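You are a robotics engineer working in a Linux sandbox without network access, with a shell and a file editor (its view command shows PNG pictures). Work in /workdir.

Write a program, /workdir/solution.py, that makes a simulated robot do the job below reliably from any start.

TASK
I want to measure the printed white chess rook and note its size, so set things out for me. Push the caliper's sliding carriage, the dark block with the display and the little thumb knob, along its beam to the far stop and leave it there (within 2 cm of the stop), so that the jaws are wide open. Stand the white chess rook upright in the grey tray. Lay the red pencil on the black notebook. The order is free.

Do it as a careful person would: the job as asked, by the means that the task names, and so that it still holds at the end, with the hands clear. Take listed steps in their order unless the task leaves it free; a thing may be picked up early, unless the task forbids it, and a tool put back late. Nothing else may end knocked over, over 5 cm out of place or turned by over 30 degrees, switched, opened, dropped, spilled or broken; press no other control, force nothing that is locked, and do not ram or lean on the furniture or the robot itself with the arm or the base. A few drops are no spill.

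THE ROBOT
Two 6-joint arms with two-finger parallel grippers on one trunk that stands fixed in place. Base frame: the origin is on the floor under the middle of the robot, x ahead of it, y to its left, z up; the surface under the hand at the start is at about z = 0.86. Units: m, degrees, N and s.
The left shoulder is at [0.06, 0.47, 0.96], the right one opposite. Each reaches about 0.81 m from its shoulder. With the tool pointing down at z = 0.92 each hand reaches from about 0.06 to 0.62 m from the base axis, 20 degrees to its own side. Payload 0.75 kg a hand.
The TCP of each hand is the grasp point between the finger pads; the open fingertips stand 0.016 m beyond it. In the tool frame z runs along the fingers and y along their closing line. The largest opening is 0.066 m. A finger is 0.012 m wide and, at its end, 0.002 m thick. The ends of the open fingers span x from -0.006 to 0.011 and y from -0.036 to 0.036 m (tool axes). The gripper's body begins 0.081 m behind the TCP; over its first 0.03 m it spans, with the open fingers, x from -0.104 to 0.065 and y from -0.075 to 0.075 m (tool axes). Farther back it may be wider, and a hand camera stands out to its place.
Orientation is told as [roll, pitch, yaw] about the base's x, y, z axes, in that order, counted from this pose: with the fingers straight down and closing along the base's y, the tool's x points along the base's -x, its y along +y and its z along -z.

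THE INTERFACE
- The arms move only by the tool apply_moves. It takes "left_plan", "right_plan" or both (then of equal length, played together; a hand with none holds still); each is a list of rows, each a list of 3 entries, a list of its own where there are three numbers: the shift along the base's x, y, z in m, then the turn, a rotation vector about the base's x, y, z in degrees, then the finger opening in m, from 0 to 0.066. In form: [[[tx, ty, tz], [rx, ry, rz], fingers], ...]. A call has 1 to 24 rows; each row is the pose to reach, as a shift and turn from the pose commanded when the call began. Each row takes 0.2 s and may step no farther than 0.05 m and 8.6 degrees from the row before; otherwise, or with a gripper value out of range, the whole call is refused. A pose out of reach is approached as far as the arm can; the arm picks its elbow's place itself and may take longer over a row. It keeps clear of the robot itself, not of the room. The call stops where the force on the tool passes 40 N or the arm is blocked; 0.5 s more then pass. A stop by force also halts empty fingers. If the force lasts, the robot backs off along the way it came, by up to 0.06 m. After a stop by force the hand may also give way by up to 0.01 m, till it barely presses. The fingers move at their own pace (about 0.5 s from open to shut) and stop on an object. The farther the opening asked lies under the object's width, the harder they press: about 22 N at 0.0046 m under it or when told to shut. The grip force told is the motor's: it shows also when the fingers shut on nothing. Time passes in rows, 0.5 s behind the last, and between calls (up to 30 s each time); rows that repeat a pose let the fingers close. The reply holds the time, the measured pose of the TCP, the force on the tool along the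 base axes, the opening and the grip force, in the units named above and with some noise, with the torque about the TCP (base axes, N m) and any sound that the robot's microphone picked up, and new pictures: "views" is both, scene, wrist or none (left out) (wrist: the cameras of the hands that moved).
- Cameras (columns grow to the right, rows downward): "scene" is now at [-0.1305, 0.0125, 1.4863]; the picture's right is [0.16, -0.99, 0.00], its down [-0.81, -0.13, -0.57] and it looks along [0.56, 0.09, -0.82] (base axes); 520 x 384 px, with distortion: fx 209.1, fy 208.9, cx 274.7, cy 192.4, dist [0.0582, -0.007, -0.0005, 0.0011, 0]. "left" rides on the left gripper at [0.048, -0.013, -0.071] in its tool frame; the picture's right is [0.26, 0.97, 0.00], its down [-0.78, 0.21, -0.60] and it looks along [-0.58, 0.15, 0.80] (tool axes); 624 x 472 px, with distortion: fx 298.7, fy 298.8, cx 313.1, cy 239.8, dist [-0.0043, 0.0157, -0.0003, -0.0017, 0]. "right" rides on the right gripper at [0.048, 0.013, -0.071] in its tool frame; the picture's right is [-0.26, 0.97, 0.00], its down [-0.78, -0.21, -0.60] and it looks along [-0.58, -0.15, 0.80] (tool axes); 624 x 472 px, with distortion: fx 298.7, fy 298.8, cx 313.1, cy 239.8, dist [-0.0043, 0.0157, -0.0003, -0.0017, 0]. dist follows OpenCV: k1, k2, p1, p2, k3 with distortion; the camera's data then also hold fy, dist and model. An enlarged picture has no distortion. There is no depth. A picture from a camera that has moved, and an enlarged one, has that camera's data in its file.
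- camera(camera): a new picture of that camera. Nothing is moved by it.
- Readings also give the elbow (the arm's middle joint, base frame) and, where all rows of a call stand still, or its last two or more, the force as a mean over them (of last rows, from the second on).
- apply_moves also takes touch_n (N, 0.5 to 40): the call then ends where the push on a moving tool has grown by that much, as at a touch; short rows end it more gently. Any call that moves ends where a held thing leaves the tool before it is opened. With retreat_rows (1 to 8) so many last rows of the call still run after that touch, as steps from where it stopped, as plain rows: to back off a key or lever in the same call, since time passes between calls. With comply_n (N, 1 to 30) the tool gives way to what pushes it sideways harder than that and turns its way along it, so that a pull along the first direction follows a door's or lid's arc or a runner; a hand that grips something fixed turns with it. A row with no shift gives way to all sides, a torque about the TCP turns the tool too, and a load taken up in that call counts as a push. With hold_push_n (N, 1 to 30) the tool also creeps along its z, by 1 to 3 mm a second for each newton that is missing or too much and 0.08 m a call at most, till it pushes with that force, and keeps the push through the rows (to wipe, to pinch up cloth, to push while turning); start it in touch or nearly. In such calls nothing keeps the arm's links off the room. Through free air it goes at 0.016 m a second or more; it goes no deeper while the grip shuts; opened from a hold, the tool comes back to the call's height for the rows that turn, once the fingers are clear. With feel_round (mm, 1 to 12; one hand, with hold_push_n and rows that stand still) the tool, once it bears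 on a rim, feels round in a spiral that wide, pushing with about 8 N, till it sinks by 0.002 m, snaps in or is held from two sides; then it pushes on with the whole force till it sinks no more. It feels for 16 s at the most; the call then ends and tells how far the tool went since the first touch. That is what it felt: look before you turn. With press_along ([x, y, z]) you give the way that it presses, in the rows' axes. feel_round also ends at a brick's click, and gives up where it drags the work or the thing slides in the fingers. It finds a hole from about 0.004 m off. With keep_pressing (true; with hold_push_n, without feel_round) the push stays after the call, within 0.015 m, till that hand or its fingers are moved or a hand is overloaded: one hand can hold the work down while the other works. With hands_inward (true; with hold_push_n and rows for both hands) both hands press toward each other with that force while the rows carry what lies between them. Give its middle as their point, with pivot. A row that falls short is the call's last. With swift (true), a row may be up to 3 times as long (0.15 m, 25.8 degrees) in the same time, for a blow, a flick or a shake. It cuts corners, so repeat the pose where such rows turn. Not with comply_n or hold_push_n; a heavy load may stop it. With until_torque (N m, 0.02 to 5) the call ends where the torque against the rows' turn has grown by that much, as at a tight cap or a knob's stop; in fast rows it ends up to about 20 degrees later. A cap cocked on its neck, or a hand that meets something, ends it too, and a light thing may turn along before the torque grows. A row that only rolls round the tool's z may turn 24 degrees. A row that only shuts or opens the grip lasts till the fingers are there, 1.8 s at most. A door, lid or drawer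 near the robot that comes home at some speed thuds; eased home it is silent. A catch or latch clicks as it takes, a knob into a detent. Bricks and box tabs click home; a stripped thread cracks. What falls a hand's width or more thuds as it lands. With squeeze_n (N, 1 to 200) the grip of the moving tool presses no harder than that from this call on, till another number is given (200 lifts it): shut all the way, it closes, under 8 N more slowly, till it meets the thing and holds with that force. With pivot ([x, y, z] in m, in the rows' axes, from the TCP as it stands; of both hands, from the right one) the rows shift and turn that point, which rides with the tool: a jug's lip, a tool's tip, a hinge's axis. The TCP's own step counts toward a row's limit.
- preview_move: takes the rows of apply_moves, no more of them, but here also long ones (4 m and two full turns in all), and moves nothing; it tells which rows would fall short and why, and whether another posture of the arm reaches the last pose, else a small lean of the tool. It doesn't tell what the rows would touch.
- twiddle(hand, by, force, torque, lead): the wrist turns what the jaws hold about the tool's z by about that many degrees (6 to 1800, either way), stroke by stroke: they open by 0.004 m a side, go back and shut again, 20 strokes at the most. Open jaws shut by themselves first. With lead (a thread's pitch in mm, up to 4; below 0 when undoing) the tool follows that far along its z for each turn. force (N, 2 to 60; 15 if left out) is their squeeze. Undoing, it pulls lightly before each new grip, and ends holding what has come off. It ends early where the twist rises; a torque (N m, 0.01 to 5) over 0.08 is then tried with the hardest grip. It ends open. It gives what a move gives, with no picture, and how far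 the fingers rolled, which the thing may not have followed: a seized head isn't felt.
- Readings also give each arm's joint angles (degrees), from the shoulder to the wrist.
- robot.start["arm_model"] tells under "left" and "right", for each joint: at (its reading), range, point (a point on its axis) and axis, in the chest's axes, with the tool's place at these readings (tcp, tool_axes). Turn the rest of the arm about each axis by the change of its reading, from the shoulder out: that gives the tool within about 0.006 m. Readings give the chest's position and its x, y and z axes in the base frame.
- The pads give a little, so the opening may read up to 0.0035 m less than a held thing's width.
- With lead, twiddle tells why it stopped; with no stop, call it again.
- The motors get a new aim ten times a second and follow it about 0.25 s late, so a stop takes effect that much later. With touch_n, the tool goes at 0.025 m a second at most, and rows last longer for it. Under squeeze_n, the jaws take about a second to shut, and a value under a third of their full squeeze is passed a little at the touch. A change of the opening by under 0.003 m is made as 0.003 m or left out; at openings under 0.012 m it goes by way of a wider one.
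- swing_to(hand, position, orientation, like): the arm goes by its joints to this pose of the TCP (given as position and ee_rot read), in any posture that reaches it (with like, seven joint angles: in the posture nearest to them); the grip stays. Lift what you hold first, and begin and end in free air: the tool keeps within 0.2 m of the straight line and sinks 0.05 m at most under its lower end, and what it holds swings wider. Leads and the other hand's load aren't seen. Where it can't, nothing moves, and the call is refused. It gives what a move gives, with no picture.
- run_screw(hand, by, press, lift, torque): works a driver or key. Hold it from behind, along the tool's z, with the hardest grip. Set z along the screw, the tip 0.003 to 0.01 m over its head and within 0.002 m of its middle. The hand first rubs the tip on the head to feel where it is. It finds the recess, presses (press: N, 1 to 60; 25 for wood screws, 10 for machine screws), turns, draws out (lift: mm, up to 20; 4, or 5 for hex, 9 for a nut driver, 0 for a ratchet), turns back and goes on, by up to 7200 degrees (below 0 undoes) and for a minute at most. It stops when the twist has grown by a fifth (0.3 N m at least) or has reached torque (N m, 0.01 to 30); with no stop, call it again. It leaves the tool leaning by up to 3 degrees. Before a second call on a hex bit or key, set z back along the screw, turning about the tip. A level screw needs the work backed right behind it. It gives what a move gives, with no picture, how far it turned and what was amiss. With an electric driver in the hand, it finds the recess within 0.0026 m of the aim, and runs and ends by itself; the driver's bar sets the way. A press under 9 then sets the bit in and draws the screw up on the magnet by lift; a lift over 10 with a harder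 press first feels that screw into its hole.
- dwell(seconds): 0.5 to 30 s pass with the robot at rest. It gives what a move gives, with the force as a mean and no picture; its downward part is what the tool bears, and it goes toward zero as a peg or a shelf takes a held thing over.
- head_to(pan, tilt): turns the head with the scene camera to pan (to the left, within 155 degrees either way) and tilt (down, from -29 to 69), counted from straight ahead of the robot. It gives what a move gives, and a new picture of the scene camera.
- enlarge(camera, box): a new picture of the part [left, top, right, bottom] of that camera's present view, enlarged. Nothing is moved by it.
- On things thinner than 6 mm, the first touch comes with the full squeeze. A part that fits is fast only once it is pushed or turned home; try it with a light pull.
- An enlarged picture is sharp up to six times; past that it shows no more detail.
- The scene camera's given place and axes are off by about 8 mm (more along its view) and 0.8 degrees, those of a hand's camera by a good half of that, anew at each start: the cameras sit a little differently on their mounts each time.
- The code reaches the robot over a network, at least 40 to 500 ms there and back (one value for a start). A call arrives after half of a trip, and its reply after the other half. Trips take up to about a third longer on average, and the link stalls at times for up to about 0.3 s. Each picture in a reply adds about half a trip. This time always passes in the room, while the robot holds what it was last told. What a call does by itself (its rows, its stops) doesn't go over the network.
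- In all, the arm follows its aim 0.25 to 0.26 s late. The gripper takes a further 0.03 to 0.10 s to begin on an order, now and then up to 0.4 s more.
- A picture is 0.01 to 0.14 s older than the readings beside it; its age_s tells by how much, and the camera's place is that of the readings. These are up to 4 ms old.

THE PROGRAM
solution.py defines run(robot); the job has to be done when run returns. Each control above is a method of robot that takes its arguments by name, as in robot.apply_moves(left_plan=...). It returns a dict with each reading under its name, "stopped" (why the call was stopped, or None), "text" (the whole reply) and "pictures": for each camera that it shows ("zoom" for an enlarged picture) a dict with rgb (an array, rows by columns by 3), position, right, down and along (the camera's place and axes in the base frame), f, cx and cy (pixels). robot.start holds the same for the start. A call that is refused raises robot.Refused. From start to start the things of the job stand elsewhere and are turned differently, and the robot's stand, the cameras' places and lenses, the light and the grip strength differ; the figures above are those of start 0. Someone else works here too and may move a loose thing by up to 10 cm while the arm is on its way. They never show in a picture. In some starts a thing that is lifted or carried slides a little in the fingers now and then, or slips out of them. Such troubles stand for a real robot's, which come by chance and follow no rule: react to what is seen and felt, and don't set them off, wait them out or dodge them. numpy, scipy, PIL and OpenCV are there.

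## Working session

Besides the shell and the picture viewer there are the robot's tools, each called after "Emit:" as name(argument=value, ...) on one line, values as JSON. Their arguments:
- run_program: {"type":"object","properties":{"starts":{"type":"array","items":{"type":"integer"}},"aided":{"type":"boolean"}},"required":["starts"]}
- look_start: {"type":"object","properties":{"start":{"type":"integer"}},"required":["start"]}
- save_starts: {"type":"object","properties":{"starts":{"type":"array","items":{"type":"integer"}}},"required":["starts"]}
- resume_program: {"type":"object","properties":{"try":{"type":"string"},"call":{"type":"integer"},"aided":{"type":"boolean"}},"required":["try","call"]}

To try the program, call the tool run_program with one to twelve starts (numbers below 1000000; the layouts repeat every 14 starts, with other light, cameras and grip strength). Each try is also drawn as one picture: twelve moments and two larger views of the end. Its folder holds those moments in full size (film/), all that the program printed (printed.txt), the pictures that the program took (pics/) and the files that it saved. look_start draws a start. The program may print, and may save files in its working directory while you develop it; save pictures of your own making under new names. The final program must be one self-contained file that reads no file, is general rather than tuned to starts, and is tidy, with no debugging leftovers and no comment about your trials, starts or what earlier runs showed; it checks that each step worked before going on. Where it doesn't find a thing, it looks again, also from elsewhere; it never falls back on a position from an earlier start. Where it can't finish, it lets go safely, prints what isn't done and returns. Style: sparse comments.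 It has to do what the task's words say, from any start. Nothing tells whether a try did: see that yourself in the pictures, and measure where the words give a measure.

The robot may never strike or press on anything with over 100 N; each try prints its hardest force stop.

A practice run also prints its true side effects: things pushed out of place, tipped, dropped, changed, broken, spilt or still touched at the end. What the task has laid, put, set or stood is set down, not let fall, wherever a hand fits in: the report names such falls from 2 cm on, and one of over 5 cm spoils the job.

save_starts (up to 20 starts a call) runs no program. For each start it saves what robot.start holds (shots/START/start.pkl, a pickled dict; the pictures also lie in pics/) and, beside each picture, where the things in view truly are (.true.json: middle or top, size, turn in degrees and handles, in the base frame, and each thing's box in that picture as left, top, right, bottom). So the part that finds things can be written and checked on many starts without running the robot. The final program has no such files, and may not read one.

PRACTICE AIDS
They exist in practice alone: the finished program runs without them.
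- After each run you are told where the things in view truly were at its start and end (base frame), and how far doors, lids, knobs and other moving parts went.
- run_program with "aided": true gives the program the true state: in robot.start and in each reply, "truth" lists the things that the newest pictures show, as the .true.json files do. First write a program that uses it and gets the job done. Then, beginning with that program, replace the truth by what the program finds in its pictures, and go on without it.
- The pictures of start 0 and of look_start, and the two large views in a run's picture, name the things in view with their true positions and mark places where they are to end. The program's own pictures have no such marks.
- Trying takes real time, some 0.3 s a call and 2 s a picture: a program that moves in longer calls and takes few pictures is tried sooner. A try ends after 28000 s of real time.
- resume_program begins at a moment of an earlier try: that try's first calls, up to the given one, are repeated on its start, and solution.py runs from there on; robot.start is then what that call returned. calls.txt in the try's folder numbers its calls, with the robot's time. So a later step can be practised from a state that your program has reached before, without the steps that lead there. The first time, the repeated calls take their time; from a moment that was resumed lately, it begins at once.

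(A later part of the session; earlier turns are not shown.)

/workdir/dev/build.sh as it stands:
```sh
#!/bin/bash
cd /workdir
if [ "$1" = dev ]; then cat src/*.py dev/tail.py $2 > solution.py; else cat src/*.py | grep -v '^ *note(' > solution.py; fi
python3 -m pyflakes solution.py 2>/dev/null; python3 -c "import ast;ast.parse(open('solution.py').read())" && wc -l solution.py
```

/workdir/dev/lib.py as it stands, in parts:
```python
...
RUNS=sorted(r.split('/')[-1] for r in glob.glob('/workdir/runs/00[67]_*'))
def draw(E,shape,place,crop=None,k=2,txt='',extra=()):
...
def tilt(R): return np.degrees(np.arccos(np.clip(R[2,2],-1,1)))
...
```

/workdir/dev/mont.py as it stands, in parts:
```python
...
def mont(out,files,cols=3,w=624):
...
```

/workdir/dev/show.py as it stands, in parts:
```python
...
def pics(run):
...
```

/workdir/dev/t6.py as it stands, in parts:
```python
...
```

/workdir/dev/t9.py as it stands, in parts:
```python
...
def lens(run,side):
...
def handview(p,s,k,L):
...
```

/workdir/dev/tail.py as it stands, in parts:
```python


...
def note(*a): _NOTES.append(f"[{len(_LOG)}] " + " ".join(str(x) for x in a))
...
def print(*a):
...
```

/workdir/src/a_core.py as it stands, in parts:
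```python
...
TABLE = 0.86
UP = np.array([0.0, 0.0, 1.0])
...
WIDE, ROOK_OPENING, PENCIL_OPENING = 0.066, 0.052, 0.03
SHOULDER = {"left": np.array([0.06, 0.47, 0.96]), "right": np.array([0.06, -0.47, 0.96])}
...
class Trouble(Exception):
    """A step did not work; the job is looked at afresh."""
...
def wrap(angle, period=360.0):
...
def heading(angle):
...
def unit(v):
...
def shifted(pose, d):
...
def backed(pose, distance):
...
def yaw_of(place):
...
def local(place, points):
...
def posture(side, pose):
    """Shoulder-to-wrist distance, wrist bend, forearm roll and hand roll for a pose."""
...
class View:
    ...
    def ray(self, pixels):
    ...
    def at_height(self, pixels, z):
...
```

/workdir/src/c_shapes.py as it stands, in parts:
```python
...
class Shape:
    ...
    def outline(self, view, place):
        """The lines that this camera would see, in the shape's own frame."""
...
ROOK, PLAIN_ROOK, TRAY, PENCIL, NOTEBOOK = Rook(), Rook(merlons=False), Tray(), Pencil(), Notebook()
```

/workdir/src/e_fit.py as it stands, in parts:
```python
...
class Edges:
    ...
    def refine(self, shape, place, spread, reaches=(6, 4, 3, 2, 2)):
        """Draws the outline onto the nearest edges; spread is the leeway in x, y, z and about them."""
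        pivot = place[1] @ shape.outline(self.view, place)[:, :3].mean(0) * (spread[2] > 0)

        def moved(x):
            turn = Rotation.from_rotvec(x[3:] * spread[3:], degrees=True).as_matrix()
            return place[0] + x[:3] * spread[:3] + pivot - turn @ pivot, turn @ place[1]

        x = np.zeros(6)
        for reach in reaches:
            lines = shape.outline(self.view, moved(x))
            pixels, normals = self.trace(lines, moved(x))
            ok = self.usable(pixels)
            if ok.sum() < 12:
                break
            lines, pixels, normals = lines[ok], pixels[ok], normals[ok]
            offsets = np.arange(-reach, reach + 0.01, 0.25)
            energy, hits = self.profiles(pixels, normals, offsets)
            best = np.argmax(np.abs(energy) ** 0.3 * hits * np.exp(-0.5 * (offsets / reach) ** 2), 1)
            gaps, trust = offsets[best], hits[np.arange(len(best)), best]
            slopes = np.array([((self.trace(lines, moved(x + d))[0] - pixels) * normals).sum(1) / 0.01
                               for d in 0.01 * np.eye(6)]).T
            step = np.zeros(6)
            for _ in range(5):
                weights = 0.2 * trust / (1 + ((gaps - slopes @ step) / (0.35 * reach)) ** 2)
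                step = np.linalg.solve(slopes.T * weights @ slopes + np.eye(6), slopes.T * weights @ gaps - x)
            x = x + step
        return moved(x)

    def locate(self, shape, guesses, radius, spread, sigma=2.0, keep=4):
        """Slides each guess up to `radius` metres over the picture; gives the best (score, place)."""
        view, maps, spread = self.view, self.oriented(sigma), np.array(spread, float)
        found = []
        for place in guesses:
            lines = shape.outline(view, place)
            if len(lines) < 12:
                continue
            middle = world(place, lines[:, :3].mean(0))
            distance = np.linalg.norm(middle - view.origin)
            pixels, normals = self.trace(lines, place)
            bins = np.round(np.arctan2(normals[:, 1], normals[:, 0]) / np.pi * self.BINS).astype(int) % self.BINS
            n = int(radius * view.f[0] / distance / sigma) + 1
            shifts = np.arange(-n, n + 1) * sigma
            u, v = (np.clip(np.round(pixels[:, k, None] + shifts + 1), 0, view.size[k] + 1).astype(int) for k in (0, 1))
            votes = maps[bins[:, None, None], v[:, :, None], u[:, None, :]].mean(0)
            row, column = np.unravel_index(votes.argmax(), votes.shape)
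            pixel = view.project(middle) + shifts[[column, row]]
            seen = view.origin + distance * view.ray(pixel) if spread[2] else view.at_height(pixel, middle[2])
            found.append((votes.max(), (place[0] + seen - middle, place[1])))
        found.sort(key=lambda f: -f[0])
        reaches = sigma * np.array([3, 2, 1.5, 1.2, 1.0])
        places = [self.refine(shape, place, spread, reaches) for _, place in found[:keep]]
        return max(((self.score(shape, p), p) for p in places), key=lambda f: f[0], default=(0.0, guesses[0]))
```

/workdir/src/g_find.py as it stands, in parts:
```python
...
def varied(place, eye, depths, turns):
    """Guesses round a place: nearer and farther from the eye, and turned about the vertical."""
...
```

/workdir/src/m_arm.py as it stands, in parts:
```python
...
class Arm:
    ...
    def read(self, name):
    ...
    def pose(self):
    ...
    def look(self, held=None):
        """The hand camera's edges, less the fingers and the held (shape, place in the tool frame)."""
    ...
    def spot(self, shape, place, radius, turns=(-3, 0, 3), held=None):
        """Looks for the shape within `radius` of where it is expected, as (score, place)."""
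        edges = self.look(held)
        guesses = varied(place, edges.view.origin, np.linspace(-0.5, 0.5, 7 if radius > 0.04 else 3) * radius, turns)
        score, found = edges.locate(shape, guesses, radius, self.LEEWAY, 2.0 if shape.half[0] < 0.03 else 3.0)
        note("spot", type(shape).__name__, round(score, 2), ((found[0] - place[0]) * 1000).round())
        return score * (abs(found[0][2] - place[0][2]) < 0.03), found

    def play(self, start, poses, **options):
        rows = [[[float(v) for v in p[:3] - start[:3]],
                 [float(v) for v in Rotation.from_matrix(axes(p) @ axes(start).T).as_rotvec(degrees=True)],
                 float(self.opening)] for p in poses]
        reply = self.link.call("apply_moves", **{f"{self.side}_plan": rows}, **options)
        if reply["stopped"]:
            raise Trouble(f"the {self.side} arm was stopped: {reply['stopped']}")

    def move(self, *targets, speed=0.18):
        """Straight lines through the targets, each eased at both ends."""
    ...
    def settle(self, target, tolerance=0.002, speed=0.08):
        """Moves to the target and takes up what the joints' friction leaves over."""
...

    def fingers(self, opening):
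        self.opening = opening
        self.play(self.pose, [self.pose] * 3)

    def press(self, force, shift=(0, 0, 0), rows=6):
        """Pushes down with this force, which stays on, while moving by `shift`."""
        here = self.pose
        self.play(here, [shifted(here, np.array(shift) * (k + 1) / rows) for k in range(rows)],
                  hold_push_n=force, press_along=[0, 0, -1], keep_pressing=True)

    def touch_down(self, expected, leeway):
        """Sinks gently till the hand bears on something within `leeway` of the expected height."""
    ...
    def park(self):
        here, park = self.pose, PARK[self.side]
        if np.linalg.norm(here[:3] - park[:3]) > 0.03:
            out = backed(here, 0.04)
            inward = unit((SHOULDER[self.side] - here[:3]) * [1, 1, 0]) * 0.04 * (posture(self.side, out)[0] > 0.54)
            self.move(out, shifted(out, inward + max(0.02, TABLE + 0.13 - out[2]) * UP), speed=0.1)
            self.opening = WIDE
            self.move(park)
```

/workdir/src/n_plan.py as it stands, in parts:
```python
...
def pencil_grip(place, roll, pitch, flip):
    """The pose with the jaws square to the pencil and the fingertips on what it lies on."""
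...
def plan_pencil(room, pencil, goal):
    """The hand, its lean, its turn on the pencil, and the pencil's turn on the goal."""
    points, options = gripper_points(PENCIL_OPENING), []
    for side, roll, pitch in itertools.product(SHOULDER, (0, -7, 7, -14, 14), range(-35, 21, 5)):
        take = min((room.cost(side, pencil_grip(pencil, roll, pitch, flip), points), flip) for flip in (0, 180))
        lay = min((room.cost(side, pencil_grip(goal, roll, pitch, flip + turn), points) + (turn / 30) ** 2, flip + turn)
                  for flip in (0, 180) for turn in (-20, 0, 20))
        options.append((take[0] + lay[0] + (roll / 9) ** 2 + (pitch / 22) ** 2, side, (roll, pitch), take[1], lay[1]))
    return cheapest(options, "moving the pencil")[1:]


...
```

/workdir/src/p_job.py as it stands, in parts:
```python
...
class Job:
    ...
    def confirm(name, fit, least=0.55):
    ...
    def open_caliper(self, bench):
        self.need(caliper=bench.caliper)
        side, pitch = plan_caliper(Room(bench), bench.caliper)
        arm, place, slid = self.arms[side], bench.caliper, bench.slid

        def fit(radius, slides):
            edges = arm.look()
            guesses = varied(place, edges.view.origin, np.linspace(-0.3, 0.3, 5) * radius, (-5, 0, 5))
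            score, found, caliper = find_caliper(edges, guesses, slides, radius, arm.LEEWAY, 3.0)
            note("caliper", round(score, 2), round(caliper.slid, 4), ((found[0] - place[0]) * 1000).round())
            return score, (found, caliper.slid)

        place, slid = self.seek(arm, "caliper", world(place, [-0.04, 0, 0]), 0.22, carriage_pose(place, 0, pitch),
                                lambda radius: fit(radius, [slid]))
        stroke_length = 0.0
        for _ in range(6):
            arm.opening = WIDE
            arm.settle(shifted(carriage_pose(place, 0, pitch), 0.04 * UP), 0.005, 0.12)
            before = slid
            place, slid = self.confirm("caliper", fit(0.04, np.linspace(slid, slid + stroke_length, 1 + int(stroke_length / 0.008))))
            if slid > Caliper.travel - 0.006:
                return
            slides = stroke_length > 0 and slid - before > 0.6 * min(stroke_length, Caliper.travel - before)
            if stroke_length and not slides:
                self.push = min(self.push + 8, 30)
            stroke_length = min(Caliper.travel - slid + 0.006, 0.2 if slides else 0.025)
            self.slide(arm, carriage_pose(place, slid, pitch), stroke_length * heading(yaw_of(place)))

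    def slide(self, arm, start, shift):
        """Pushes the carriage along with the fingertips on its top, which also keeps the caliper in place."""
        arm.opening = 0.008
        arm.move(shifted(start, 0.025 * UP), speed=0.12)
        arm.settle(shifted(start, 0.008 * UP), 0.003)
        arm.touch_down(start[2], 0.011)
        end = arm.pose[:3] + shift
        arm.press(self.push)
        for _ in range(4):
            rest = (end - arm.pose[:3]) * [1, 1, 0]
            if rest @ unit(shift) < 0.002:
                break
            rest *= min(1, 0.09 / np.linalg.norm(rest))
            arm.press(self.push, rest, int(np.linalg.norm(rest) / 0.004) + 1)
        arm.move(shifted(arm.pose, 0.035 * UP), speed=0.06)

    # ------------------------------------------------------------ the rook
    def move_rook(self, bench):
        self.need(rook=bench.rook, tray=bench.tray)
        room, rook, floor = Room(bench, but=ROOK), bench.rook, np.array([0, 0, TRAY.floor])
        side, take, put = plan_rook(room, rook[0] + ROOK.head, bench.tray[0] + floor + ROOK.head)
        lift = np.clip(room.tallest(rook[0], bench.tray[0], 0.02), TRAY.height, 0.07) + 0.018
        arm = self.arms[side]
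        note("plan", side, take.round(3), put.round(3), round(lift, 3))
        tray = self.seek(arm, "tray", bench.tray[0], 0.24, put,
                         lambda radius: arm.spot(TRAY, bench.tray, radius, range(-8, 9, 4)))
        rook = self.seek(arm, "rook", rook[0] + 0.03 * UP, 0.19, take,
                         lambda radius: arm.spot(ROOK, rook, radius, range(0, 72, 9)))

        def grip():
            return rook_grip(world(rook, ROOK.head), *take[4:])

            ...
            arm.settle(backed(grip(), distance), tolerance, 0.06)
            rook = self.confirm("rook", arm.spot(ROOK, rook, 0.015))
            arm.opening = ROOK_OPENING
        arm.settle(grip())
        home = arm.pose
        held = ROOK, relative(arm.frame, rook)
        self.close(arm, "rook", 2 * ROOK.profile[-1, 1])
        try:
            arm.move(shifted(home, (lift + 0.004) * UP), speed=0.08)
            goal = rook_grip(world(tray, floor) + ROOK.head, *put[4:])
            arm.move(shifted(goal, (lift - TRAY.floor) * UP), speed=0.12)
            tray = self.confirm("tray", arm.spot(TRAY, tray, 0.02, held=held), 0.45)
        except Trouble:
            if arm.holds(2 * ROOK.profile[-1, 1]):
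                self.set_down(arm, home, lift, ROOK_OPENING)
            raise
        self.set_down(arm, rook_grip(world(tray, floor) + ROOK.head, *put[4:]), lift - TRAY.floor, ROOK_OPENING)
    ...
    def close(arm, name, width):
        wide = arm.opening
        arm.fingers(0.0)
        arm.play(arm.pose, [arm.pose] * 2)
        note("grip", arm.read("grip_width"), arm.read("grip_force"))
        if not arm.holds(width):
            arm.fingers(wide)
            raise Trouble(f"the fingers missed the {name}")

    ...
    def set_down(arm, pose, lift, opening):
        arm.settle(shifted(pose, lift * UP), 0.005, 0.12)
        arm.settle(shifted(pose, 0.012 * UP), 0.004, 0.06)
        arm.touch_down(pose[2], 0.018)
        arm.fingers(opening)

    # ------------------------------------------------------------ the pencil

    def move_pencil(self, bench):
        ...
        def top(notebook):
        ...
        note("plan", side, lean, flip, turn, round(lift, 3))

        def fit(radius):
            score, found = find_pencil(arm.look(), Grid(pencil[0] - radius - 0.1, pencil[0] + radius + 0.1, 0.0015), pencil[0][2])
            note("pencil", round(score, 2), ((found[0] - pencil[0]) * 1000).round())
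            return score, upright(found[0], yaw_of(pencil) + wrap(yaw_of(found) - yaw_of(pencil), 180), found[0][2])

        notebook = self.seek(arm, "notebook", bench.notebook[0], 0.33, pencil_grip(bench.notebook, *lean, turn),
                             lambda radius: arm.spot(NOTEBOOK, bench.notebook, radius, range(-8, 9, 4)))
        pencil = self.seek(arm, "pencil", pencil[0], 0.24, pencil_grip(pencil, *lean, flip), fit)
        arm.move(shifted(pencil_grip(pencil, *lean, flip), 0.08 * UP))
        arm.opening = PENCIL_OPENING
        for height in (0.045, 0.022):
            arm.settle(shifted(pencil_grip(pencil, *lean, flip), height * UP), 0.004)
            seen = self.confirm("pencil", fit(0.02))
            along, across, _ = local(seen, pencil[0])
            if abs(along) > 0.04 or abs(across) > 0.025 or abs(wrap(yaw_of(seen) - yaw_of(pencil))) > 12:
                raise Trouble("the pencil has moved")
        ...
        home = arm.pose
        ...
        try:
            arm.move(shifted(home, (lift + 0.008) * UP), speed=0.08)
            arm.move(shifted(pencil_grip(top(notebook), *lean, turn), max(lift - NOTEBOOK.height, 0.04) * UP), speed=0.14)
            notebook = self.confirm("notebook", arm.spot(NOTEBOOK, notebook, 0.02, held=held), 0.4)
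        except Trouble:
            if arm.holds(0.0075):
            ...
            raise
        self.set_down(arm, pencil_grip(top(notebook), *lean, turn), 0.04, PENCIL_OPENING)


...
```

View /workdir/runs/008_start0/film.png

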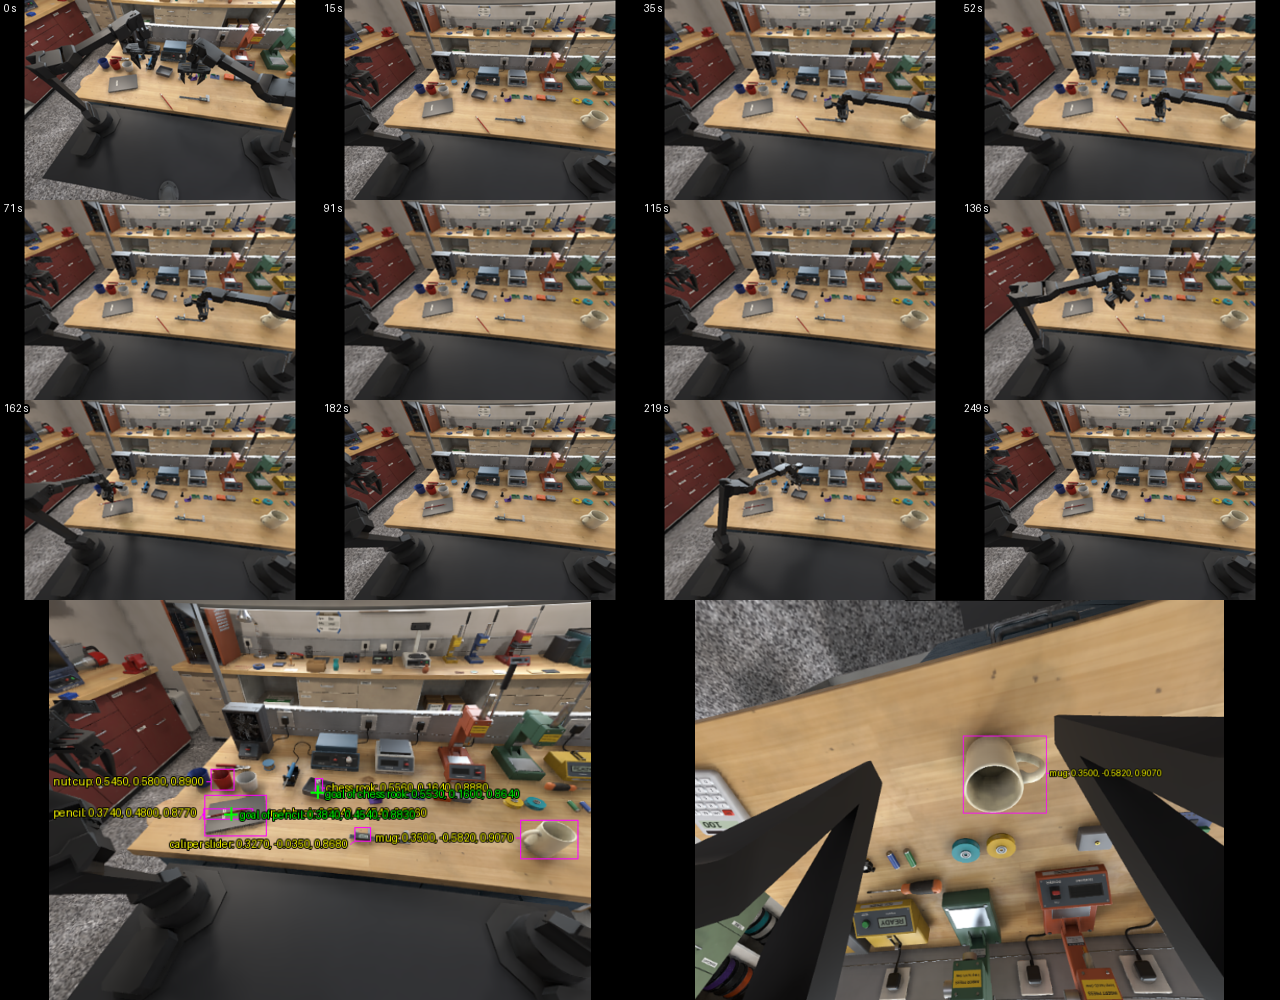

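```bash
cd /workdir; tr '\n' ';' < runs/008_start0/notes.txt | sed 's/np.float64//g; s/  */ /g'
```

```text
[9] N 0.99 0.89;[9] T 1.0 0.86;[9] Caliper [(0.77, 0.7), (0.56, 0.63), (0.56, 0.55)];[10] Rook 0.45 0.75;[12] caliper 0.77 0.002 [-18. 9. 4.];[15] caliper 0.77 0.0013 [ 1. -3. -1.];[18] touch 3 2.6 6.6;[19] touch 3 -0.8 9.0;[20] touch 3 -0.8 7.9;[25] caliper 0.77 0.0263 [-0. 0. 0.];[29] touch 3 -0.9 6.8;[30] touch 3 -1.8 6.6;[36] caliper 0.7 0.1187 [ 4. 3. -4.];[42] N 0.99 0.89;[42] T 1.0 0.87;[42] Caliper [(0.82, 0.73), (0.56, 0.55), (0.56, 0.63)];[43] Rook 0.45 0.75;[43] plan left [ 5.2100e-01 1.7000e-02 9.0700e-01 0.0000e+00 -3.5000e+01 -2.4575e+01] [ 0.573 0.153 0.911 0. -35. -31.718] 0.062;[45] spot Tray 0.86 [-25. 1. 7.];[47] spot Rook 0.78 [-20. -1. 4.];[50] spot Rook 0.11 [-1. -6. 18.];[50] PRINT Looking again: the rook is no longer where it was.;[56] N 0.99 0.9;[56] T 1.0 0.86;[56] Caliper [(0.82, 0.73), (0.56, 0.54), (0.56, 0.63)];[57] Rook 0.45 0.74;[57] plan left (0, 0) 0 180 0.053;[59] spot Notebook 0.87 [-20. 24. 6.];[61] pencil 0.87 [-12. 2. 0.];[64] pencil 0.85 [-7. -8. 0.];[66] pencil 0.83 [-3. -2. 0.];[68] touch 3 6.7 6.3;[69] touch 3 0.0 13.0;[70] touch 3 0.0 11.4;[72] grip 0.0061 22.5;[75] spot Notebook 0.64 [-6. 11. -0.];[79] touch 3 6.2 7.1;[80] touch 3 -0.6 6.8;[81] touch 3 -4.8 10.9;[82] touch 3 -4.8 11.3;[89] N 0.93 0.86;[89] T 1.0 0.87;[89] Caliper [(0.82, 0.73), (0.57, 0.56), (0.56, 0.63)];[90] Rook 0.45 0.74;[90] plan left [ 4.600e-01 1.000e-03 9.060e-01 0.000e+00 -2.500e+01 -2.962e+01] [ 0.573 0.153 0.91 0. -25. -31.714] 0.058;[92] spot Tray 0.82 [-22. 4. 8.];[94] spot Rook 0.82 [-16. 1. 3.];[97] spot Rook 0.82 [-1. -2. 1.];[100] spot Rook 0.86 [-3. -0. -1.];[104] grip 0.0234 21.9;[107] spot Tray 0.69 [ 5. 3. -5.];[112] touch 3 -2.6 10.7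;[113] touch 3 -2.6 9.4;[120] N 0.93 0.87;[120] T 1.0 0.79;[120] Caliper [(0.82, 0.73), (0.57, 0.55), (0.56, 0.63)];[121] Rook 0.5 0.78;[121] PRINT All done.;
```

```bash
cd /workdir; cat > dev/log.py <<'E'
import sys,pickle,numpy as np
L=pickle.load(open(f'runs/{sys.argv[1]}/log.pkl','rb'))
for span in sys.argv[2:]:
    a,b=map(int,span.split('-'))
    for i in range(a,min(b+1,len(L))):
        name,kw,r,st=L[i]; side='left' if 'left_plan' in kw else 'right' if 'right_plan' in kw else None
        if side:
            p=kw[side+'_plan']; print(i,side[0],len(p),(np.array(p[-1][0])*1000).round().astype(int),kw.get('hold_push_n',''),'->',(np.array(r[side+'_position'])*1000).round(1),r[side+'_ee_rot'],'F',r[side+'_ft_force'],'g',r[side+'_grip_width'],r[side+'_grip_force'],r['stopped'] or '')
        else: print(i,name,[(t['name'][-6:],t['centre'],t.get('yaw')) for t in r.get('truth',[]) if t['name'] in('chess rook','pencil','notebook','caliper','parts tray')] if name=='camera' else '')
E
python3 dev/log.py 008_start0 28-35 46-46 49-49 64-84 101-115 | sed 's/  */ /g'
```

```text
28 r 6 [0 0 0] 3 -> [ 316.4 -127.6 891.2] [0.1, 0.3, 86.5] F [0.2, 1.2, 6.8] g 0.0072 0.1 
29 r 6 [0 0 0] 3 -> [ 316.6 -126.9 890.3] [0.0, 0.1, 86.6] F [-2.8, -3.6, 6.6] g 0.0074 0.6 
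30 r 6 [0 0 0] 8 -> [ 316.6 -124.6 890.3] [-0.3, -0.4, 86.7] F [-0.3, 1.2, 12.4] g 0.0076 1.3 
31 r 23 [ 5 90 0] 8 -> [317.3 -33.9 890.3] [-0.3, -0.9, 87.2] F [-11.7, -14.6, 12.1] g 0.0083 2.0 
32 r 3 [5 7 0] 8 -> [320.4 -29.2 890.4] [-0.1, -0.4, 87.1] F [-14.4, -18.7, 12.8] g 0.0085 2.8 
33 r 5 [ 0 0 35] -> [323. -32.8 901.7] [0.7, 1.6, 86.8] F [-7.0, -10.8, -3.5] g 0.0072 0.1 
34 r 8 [ -7 -122 29] -> [ 317.8 -151.6 929.5] [0.7, 0.6, 86.9] F [10.6, 14.8, -0.1] g 0.0659 0.0 Traceback (most recent call last):
  File "/workdir/dev/log.py", line 9, in <module>
    else: print(i,name,[(t['name'][-6:],t['centre'],t.get('yaw')) for t in r.get('truth',[]) if t['name'] in('chess rook','pencil','notebook','caliper','parts tray')] if name=='camera' else '')
                                        ~^^^^^^^^^^
KeyError: 'centre'
```

```bash
cd /workdir; sed -i "s/if t\['name'\] in(/if 'centre' in t and t['name'] in(/" dev/log.py; python3 dev/log.py 008_start0 35-35 46-46 49-49 64-84 101-115 | sed 's/  */ /g'
```

```text
35 camera [('s rook', [0.501, 0.023, 0.884], 158.0), ('pencil', [0.265, 0.093, 0.864], -137.0), ('tebook', [0.377, 0.451, 0.866], 22.0), ('aliper', [0.344, -0.091, 0.862], 90.0), ('s tray', [0.553, 0.16, 0.874], 76.0)]
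46 camera [('s rook', [0.501, 0.023, 0.884], 158.0), ('pencil', [0.265, 0.093, 0.864], -137.0), ('tebook', [0.377, 0.451, 0.866], 22.0), ('s tray', [0.553, 0.16, 0.874], 76.0), ('aliper', [0.344, -0.091, 0.862], 90.0)]
49 camera [('s rook', [0.44, 0.007, 0.884], 158.0), ('pencil', [0.265, 0.093, 0.864], -137.0), ('tebook', [0.377, 0.451, 0.866], 22.0), ('s tray', [0.553, 0.16, 0.874], 76.0), ('aliper', [0.344, -0.091, 0.862], 90.0)]
64 l 3 [ -3 -4 -23] -> [262.3 82.9 897.7] [0.0, 0.1, -140.5] F [2.9, -4.2, 6.2] g 0.0301 0.0 
65 camera [('s rook', [0.44, 0.007, 0.884], 158.0), ('pencil', [0.265, 0.093, 0.864], -137.0), ('tebook', [0.377, 0.451, 0.866], 22.0), ('aliper', [0.344, -0.091, 0.862], 90.0), ('s tray', [0.553, 0.16, 0.874], 76.0)]
66 l 2 [-2 -1 -8] -> [260.9 82.2 891. ] [0.1, 0.0, -141.3] F [2.5, -3.8, 5.5] g 0.0301 0.1 
67 l 6 [0 0 0] 3 -> [260.8 81.5 882.7] [0.0, 0.0, -141.4] F [2.1, -2.6, 6.3] g 0.0301 0.1 
68 l 6 [0 0 0] 3 -> [260.5 81.5 876. ] [0.2, 0.0, -141.4] F [3.1, -4.6, 13.0] g 0.0293 0.0 
69 l 6 [0 0 0] 3 -> [260.4 81.6 876. ] [0.1, 0.0, -141.4] F [2.4, -1.5, 11.4] g 0.0295 0.0 
70 l 3 [0 0 0] -> [260.7 81.3 875.7] [0.2, 0.0, -141.5] F [-0.4, 3.0, 5.5] g 0.0061 21.8 
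71 l 2 [0 0 0] -> [260.7 81.3 875.7] [0.2, 0.0, -141.5] F [0.2, 2.6, 6.4] g 0.0061 22.5 
72 l 6 [ 0 0 61] -> [258.3 85.8 915.8] [-2.7, 0.6, -141.5] F [-0.4, 1.4, -9.3] g 0.0061 21.9 
73 l 19 [121 377 19] -> [376.7 456.5 951.8] [2.3, -0.3, -69.9] F [-12.8, -1.1, -3.9] g 0.0061 22.4 
74 camera [('s rook', [0.44, 0.007, 0.884], 158.0), ('pencil', [0.374, 0.46, 0.939], -66.0), ('tebook', [0.377, 0.451, 0.866], 22.0), ('s tray', [0.553, 0.16, 0.874], 76.0)]
75 l 3 [ -3 18 -18] -> [377.2 474.5 937.9] [0.5, -0.2, -71.5] F [0.1, -0.9, 5.2] g 0.0061 22.1 
76 l 2 [-4 0 -4] -> [374.1 474.3 934. ] [-0.1, 0.0, -71.5] F [2.3, 0.4, 6.9] g 0.0061 22.0 
77 l 4 [ -1 0 -28] -> [372.7 474.5 906.6] [-0.2, 0.0, -71.8] F [2.2, 0.2, 6.6] g 0.0061 22.3 
78 l 6 [0 0 0] 3 -> [373.3 474.7 900. ] [-0.2, 0.0, -71.8] F [2.0, -0.2, 7.1] g 0.0061 22.0 
79 l 6 [0 0 0] 3 -> [373.4 474.5 893.2] [-0.3, 0.0, -71.8] F [1.7, 0.9, 6.8] g 0.0061 22.2 
80 l 6 [0 0 0] 3 -> [373.2 474.6 889. ] [-0.2, 0.0, -71.8] F [0.8, 1.5, 10.9] g 0.0061 22.1 
81 l 6 [0 0 0] 3 -> [373.2 474.6 889. ] [-0.1, 0.0, -71.8] F [0.0, 1.0, 11.3] g 0.0061 22.0 
82 l 3 [0 0 0] -> [373. 473.6 889.6] [-0.1, 0.0, -71.8] F [4.9, 0.8, 15.6] g 0.0288 0.0 
83 l 8 [ 0 0 100] -> [370.4 473.8 975.7] [-1.8, 0.5, -71.8] F [0.5, -0.8, -10.2] g 0.0301 0.0 
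84 l 16 [-170 126 174] -> [ 205.6 601.4 1156.5] [1.0, 0.5, -0.7] F [1.1, -0.3, -8.8] g 0.0661 0.0 
101 l 2 [-2 0 0] -> [438.7 -1.7 908.4] [0.0, -25.0, -29.5] F [0.8, 0.0, 0.4] g 0.052 0.0 
102 l 3 [0 0 0] -> [438. -1. 908.2] [0.2, -24.7, -29.5] F [-9.1, 12.8, 0.1] g 0.0234 22.0 
103 l 2 [0 0 0] -> [438. -1.2 908.3] [0.2, -24.7, -29.5] F [-7.8, 11.1, 0.0] g 0.0234 21.9 
104 l 6 [ 1 0 62] -> [438. -2.8 948.8] [0.7, -23.3, -30.1] F [-1.9, 2.4, -9.6] g 0.0234 22.2 
105 l 12 [113 160 23] -> [550.9 154.6 976.7] [-1.4, -24.7, -31.1] F [-3.3, 1.5, -8.4] g 0.0234 22.7 
106 camera [('s rook', [0.55, 0.16, 0.954], 155.0), ('pencil', [0.374, 0.48, 0.877], -68.0), ('tebook', [0.384, 0.454, 0.866], 22.0), ('s tray', [0.553, 0.16, 0.874], 76.0)]
107 l 2 [ 5 5 -9] -> [556.6 158.3 974.2] [-0.5, -25.9, -31.5] F [18.2, -12.1, 3.0] g 0.0234 22.4 
108 l 2 [-1 1 -7] -> [555.7 161.5 969.2] [0.4, -25.3, -32.0] F [17.5, -10.2, 2.3] g 0.0234 21.7 
109 l 6 [ 0 -2 -44] -> [555.8 160.4 943.5] [0.3, -26.8, -31.9] F [2.4, -2.5, 6.1] g 0.0234 21.4 
110 l 3 [ 0 -1 -18] -> [553.6 159.8 922.3] [-0.4, -24.7, -31.5] F [-11.2, 6.7, -0.3] g 0.0234 21.7 
111 l 6 [0 0 0] 3 -> [555.5 158.4 910.9] [-0.4, -25.2, -31.5] F [9.4, -5.3, 10.7] g 0.0234 22.3 
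112 l 6 [0 0 0] 3 -> [555.7 158.3 910.9] [-0.4, -25.3, -31.5] F [5.4, -3.6, 9.4] g 0.0234 21.9 
113 l 3 [0 0 0] -> [555. 159. 907.5] [-0.4, -24.9, -31.5] F [1.5, -0.8, 4.4] g 0.0524 0.0 
114 l 7 [-14 9 83] -> [538.9 168.3 961.7] [-0.4, -21.9, -31.7] F [-1.4, 0.5, -9.3] g 0.0524 0.0 
115 l 22 [-339 432 188] -> [ 201.4 598.1 1178.3] [-0.2, -3.2, 0.2] F [-3.3, -5.5, -10.2] g 0.0661 0.1 
```

```bash
cd /workdir; cat > dev/t15.py <<'E'
from lib import *
from t9 import lens,handview
LEE=[.012,.012,.012,3,3,8]
R={'notebook':[],'tray':[]}
for run in RUNS:
    T,P=pics(run); S=pickle.load(open(f'/tmp/S_{run}.pkl','rb')); L={k:lens(run,k) for k in SHOULDER}; last={}
    for t,k,p,r,s in P:
        n={'book':'notebook','tray':'tray'}.get(t.split()[0])
        if not n or k not in SHOULDER: continue
        E=handview(p,s,k,L[k]); far=t.endswith('far'); g=S[n] if far else last[n][0]
        sh={'notebook':NOTEBOOK,'tray':TRAY}[n]
        sc,pl=E.locate(sh,varied(g,E.view.origin,np.linspace(-.035,.035,7) if far else (-.01,0,.01),(-8,-4,0,4,8) if far else (-3,0,3)),0.07 if far else 0.02,LEE,3.0)
        tcp=np.array(s[k+'_position']); c=np.array(T[{'tray':'parts tray'}.get(n,n)]['centre'])*[1,1,0]+TABLE*UP
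        fix=Rotation.align_vectors([UP],[pl[1][:,2]])[0].as_matrix()
        if far: last[n]=(pl,[pl[0],tcp+fix@(pl[0]-tcp),E.view.origin+fix@(pl[0]-E.view.origin)],sc)
        else: R[n].append([last[n][2]]+[x for q in last[n][1] for x in list(local(pl,q)*1000)+list((q-c)*1000)])
for n in R:
    a=np.array(R[n]); print(n,a[:,0].min(),'\n',np.sqrt((a[:,1:]**2).mean(0)).reshape(3,6).round(1),'\n',a[:,1:].mean(0).reshape(3,6).round(1))
E
python3 dev/t15.py
```

```text
notebook 0.7290644452464271 
 [[ 9.2  5.4  5.2 10.9 12.7  7. ]
 [ 5.9  4.   5.8  7.6  6.   7.8]
 [ 8.3  4.3  7.6  7.8  5.4  9.5]] 
 [[-0.1 -2.8  2.3 -4.5  2.   4.8]
 [-2.8 -0.2  4.2 -2.3 -1.   6.1]
 [-3.6  0.7  6.1 -1.5 -1.9  8. ]]
tray 0.5044459502655744 
 [[ 3.7  3.8  4.6  3.7  7.4  7.8]
 [ 3.9  5.2  8.2  9.4  5.3  5.6]
 [ 5.   5.9 11.4 10.7  5.6  3.9]] 
 [[-0.1 -0.1  0.2 -0.  -1.5 -1.5]
 [ 0.7 -2.5  1.4  2.1  0.1 -1. ]
 [ 0.7 -2.7  2.2  2.5  0.3 -0.3]]
```

```bash
cd /workdir; cat > dev/t16.py <<'E'
from lib import *
from t9 import lens,handview
LEE=[.012,.012,.012,3,3,8]
run='007_start27'; T,P=pics(run); S=pickle.load(open(f'/tmp/S_{run}.pkl','rb')); ims=[]
for t,k,p,r,s in P:
    if t=='tray far':
        E=handview(p,s,k,lens(run,k)); g=S['tray']; c=np.array(T['parts tray']['centre'])*[1,1,0]+TABLE*UP
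        for gg,keep in((g,4),(g,12),((c,g[1]),4)):
            sc,pl=E.locate(TRAY,varied(gg,E.view.origin,np.linspace(-.035,.035,7),(-8,-4,0,4,8)),0.07,LEE,3.0,keep=keep); print(sc,(pl[0]-c).round(3),tilt(pl[1]),yaw_of(pl),yaw_of(g),tilt(g[1])); ims.append(draw(E,TRAY,pl,txt=f'{sc:.2f}'))
mont('v/a.png',ims,3,500)
E
python3 dev/t16.py
```

```text
0.5044459502655744 [ 0.007 -0.023 -0.027] 11.6325886168562 87.3344832352636 88.99088599338845 0.9781226309337898
0.764531425173378 [-0.001 -0.002 -0.   ] 0.7119607223794439 88.86756185778191 88.99088599338845 0.9781226309337898
0.8393746502574264 [-0.002  0.     0.001] 1.2985029081844321 88.8513967085212 88.99088599338845 0.9781226309337898
```

```bash
cd /workdir; python3 - <<'E'
s=open('src/e_fit.py').read()
s=s.replace('''    def locate(self, shape, guesses, radius, spread, sigma=2.0, keep=4):
        """Slides each guess up to `radius` metres over the picture; gives the best (score, place)."""''','''    def locate(self, shape, guesses, radius, spread, sigma=2.0, keep=4, level=None):
        """Slides each guess up to `radius` metres over the picture; gives the best (score, place) near that level."""''')
s=s.replace('''            seen = view.origin + distance * view.ray(pixel) if spread[2] else view.at_height(pixel, middle[2])
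            found.append((votes.max(), (place[0] + seen - middle, place[1])))
''','''            position = place[0] + view.origin + distance * view.ray(pixel) - middle
            doubt = 0.0 if level is None else ((position[2] - level) / 0.08) ** 2
            found.append((votes.max() - doubt, (position, place[1])))
''')
s=s.replace("pivot = place[1] @ shape.outline(self.view, place)[:, :3].mean(0) * (spread[2] > 0)","pivot = place[1] @ shape.outline(self.view, place)[:, :3].mean(0)")
open('src/e_fit.py','w').write(s)

s=open('src/m_arm.py').read()
a=s.index('        edges = self.look(held)'); b=s.index('    def play')
s=s[:a]+'''        edges, level = self.look(held), place[0][2]
        eye, sigma = edges.view.origin, 2.0 if shape.half[0] < 0.03 else 3.0
        guesses = varied(place, eye, np.linspace(-0.5, 0.5, 7 if radius > 0.04 else 3) * radius, turns)
        first = edges.locate(shape, guesses, radius, self.LEEWAY, sigma, 6, level)
        second = edges.locate(shape, varied(first[1], eye, (-0.006, 0, 0.006), (-2, 0, 2)), 0.005, self.LEEWAY)
        score, found = max(first, second, key=lambda f: f[0])
        note("spot", type(shape).__name__, round(score, 2), ((found[0] - place[0]) * 1000).round())
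        return score * (abs(found[0][2] - level) < 0.03), found

    def levelled(self, place):
        """The place without the part of its error that comes from the hand's unread tilt."""
        turn = Rotation.align_vectors([UP], [place[1][:, 2]])[0].as_matrix()
        return self.pose[:3] + turn @ (place[0] - self.pose[:3]), turn @ place[1]

'''+s[b:]
s=s.replace('''    def fingers(self, opening):
        self.opening = opening
        self.play(self.pose, [self.pose] * 3)
''','''    def fingers(self, opening):
        self.opening = opening
        self.play(self.pose, [self.pose] * 4)

    def ease(self):
        """Takes the push off; the joints' friction keeps the hand where it is."""
        self.play(self.pose, [shifted(self.pose, 0.005 * UP)])

    def rise(self, height):
        self.settle(shifted(self.pose, height * UP), 0.006)
''')
s=s.replace('''            out = backed(here, 0.04)
            inward = unit((SHOULDER[self.side] - here[:3]) * [1, 1, 0]) * 0.04 * (posture(self.side, out)[0] > 0.54)
            self.move(out, shifted(out, inward + max(0.02, TABLE + 0.13 - out[2]) * UP), speed=0.1)
''','''            out = shifted(backed(here, 0.035), 0.025 * UP)
            inward = unit((SHOULDER[self.side] - here[:3]) * [1, 1, 0]) * 0.04 * (posture(self.side, out)[0] > 0.54)
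            self.move(shifted(here, 0.015 * UP), out, shifted(out, inward + max(0.02, TABLE + 0.14 - out[2]) * UP), speed=0.1)
''')
open('src/m_arm.py','w').write(s)

s=open('src/n_plan.py').read()
s=s.replace('''points) + (turn / 30) ** 2, flip + turn)
                  for flip in (0, 180) for turn in (-20, 0, 20))''','''points), flip + turn)
                  for flip in (0, 180) for turn in (-25, 25))''')
open('src/n_plan.py','w').write(s)

s=open('src/p_job.py').read()
s=s.replace('''        stroke_length = 0.0
''','''        if abs(wrap(yaw_of(place) - yaw_of(bench.caliper))) > 9:
            raise Trouble("the caliper has been turned")
        beam = yaw_of(bench.caliper) - yaw_of(place)  # the scene camera tells directions better than the wrist
        stroke_length = 0.0
''').replace("stroke_length * heading(yaw_of(place)))","stroke_length * heading(yaw_of(place) + beam))")
s=s.replace('''        arm.move(shifted(arm.pose, 0.035 * UP), speed=0.06)
''','''        arm.rise(0.03)
''')
s=s.replace("arm.move(shifted(home, (lift + 0.004) * UP), speed=0.08)","arm.rise(lift)").replace("arm.move(shifted(home, (lift + 0.008) * UP), speed=0.08)","arm.rise(lift)")
s=s.replace('''        wide = arm.opening
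        arm.fingers(0.0)
        arm.play(arm.pose, [arm.pose] * 2)
''','''        wide = arm.opening
        arm.fingers(0.0)
''')
s=s.replace('''        arm.touch_down(pose[2], 0.018)
        arm.fingers(opening)
''','''        arm.touch_down(pose[2], 0.018)
        arm.ease()
        arm.fingers(opening)
''')
s=s.replace('''                             lambda radius: arm.spot(NOTEBOOK, bench.notebook, radius, range(-8, 9, 4)))
''','''                             lambda radius: arm.spot(NOTEBOOK, bench.notebook, radius, range(-8, 9, 4)))
        notebook = arm.levelled(notebook)
''')
s=s.replace('''            notebook = self.confirm("notebook", arm.spot(NOTEBOOK, notebook, 0.02, held=held), 0.4)
''','''            seen = self.confirm("notebook", arm.spot(NOTEBOOK, notebook, 0.02, held=held), 0.4)
            notebook = (notebook[0] + seen[0]) / 2, seen[1]
''')
s=s.replace("self.set_down(arm, pencil_grip(top(notebook), *lean, turn), 0.04, PENCIL_OPENING)","self.set_down(arm, pencil_grip(top(notebook), *lean, turn), 0.04, 0.02)")
s=s.replace('note("plan", side, take.round(3), put.round(3), round(lift, 3))','note("plan", side, take[4:].round(), put[5].round(), round(lift, 3))')
open('src/p_job.py','w').write(s)
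E
sed -i 's/,0.07,LEE,3.0,keep=keep)/,0.07,LEE,3.0,keep=keep,level=TABLE)/' dev/t16.py; python3 dev/t16.py; dev/build.sh dev
cat > dev/rep.py <<'E'
import sys,re,glob,pickle,numpy as np
for d in sorted(glob.glob(f'runs/{sys.argv[1]}*'),key=lambda d:int(d.split('start')[1])):
    L=pickle.load(open(d+'/log.pkl','rb')); N=[re.sub(r'\s+',' ',l.strip()) for l in open(d+'/notes.txt')]
    if len(sys.argv)>2:
        print(d,';'.join(l for l in N if re.search(sys.argv[2],l)).replace('. ',' ').replace('.]',']').replace('[ ','['))
        continue
    def low(pat): 
        v=[float(m.group(1)) for l in N for m in [re.search(pat+r' ([0-9.]+)',l)] if m]; return min(v) if v else None
    print(d[5:],len(L),'min',{k:low(p) for k,p in dict(r='spot Rook',t='spot Tray',n='spot Notebook',p='] pencil',c='] caliper').items()},[l.replace('PRINT Looking again: ','') for l in N if 'PRINT' in l])
E
```

```text
0.7645314251733804 [-0.001 -0.002 -0.   ] 0.7119607223738126 88.86756185778529 88.99088599338845 0.9781226309337898
0.8327312770464947 [-0.002  0.     0.002] 1.135183827200716 88.9566895334645 88.99088599338845 0.9781226309337898
0.8393746502574264 [-0.002  0.     0.001] 1.2985029081847128 88.8513967085233 88.99088599338845 0.9781226309337898
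1151 solution.py
```

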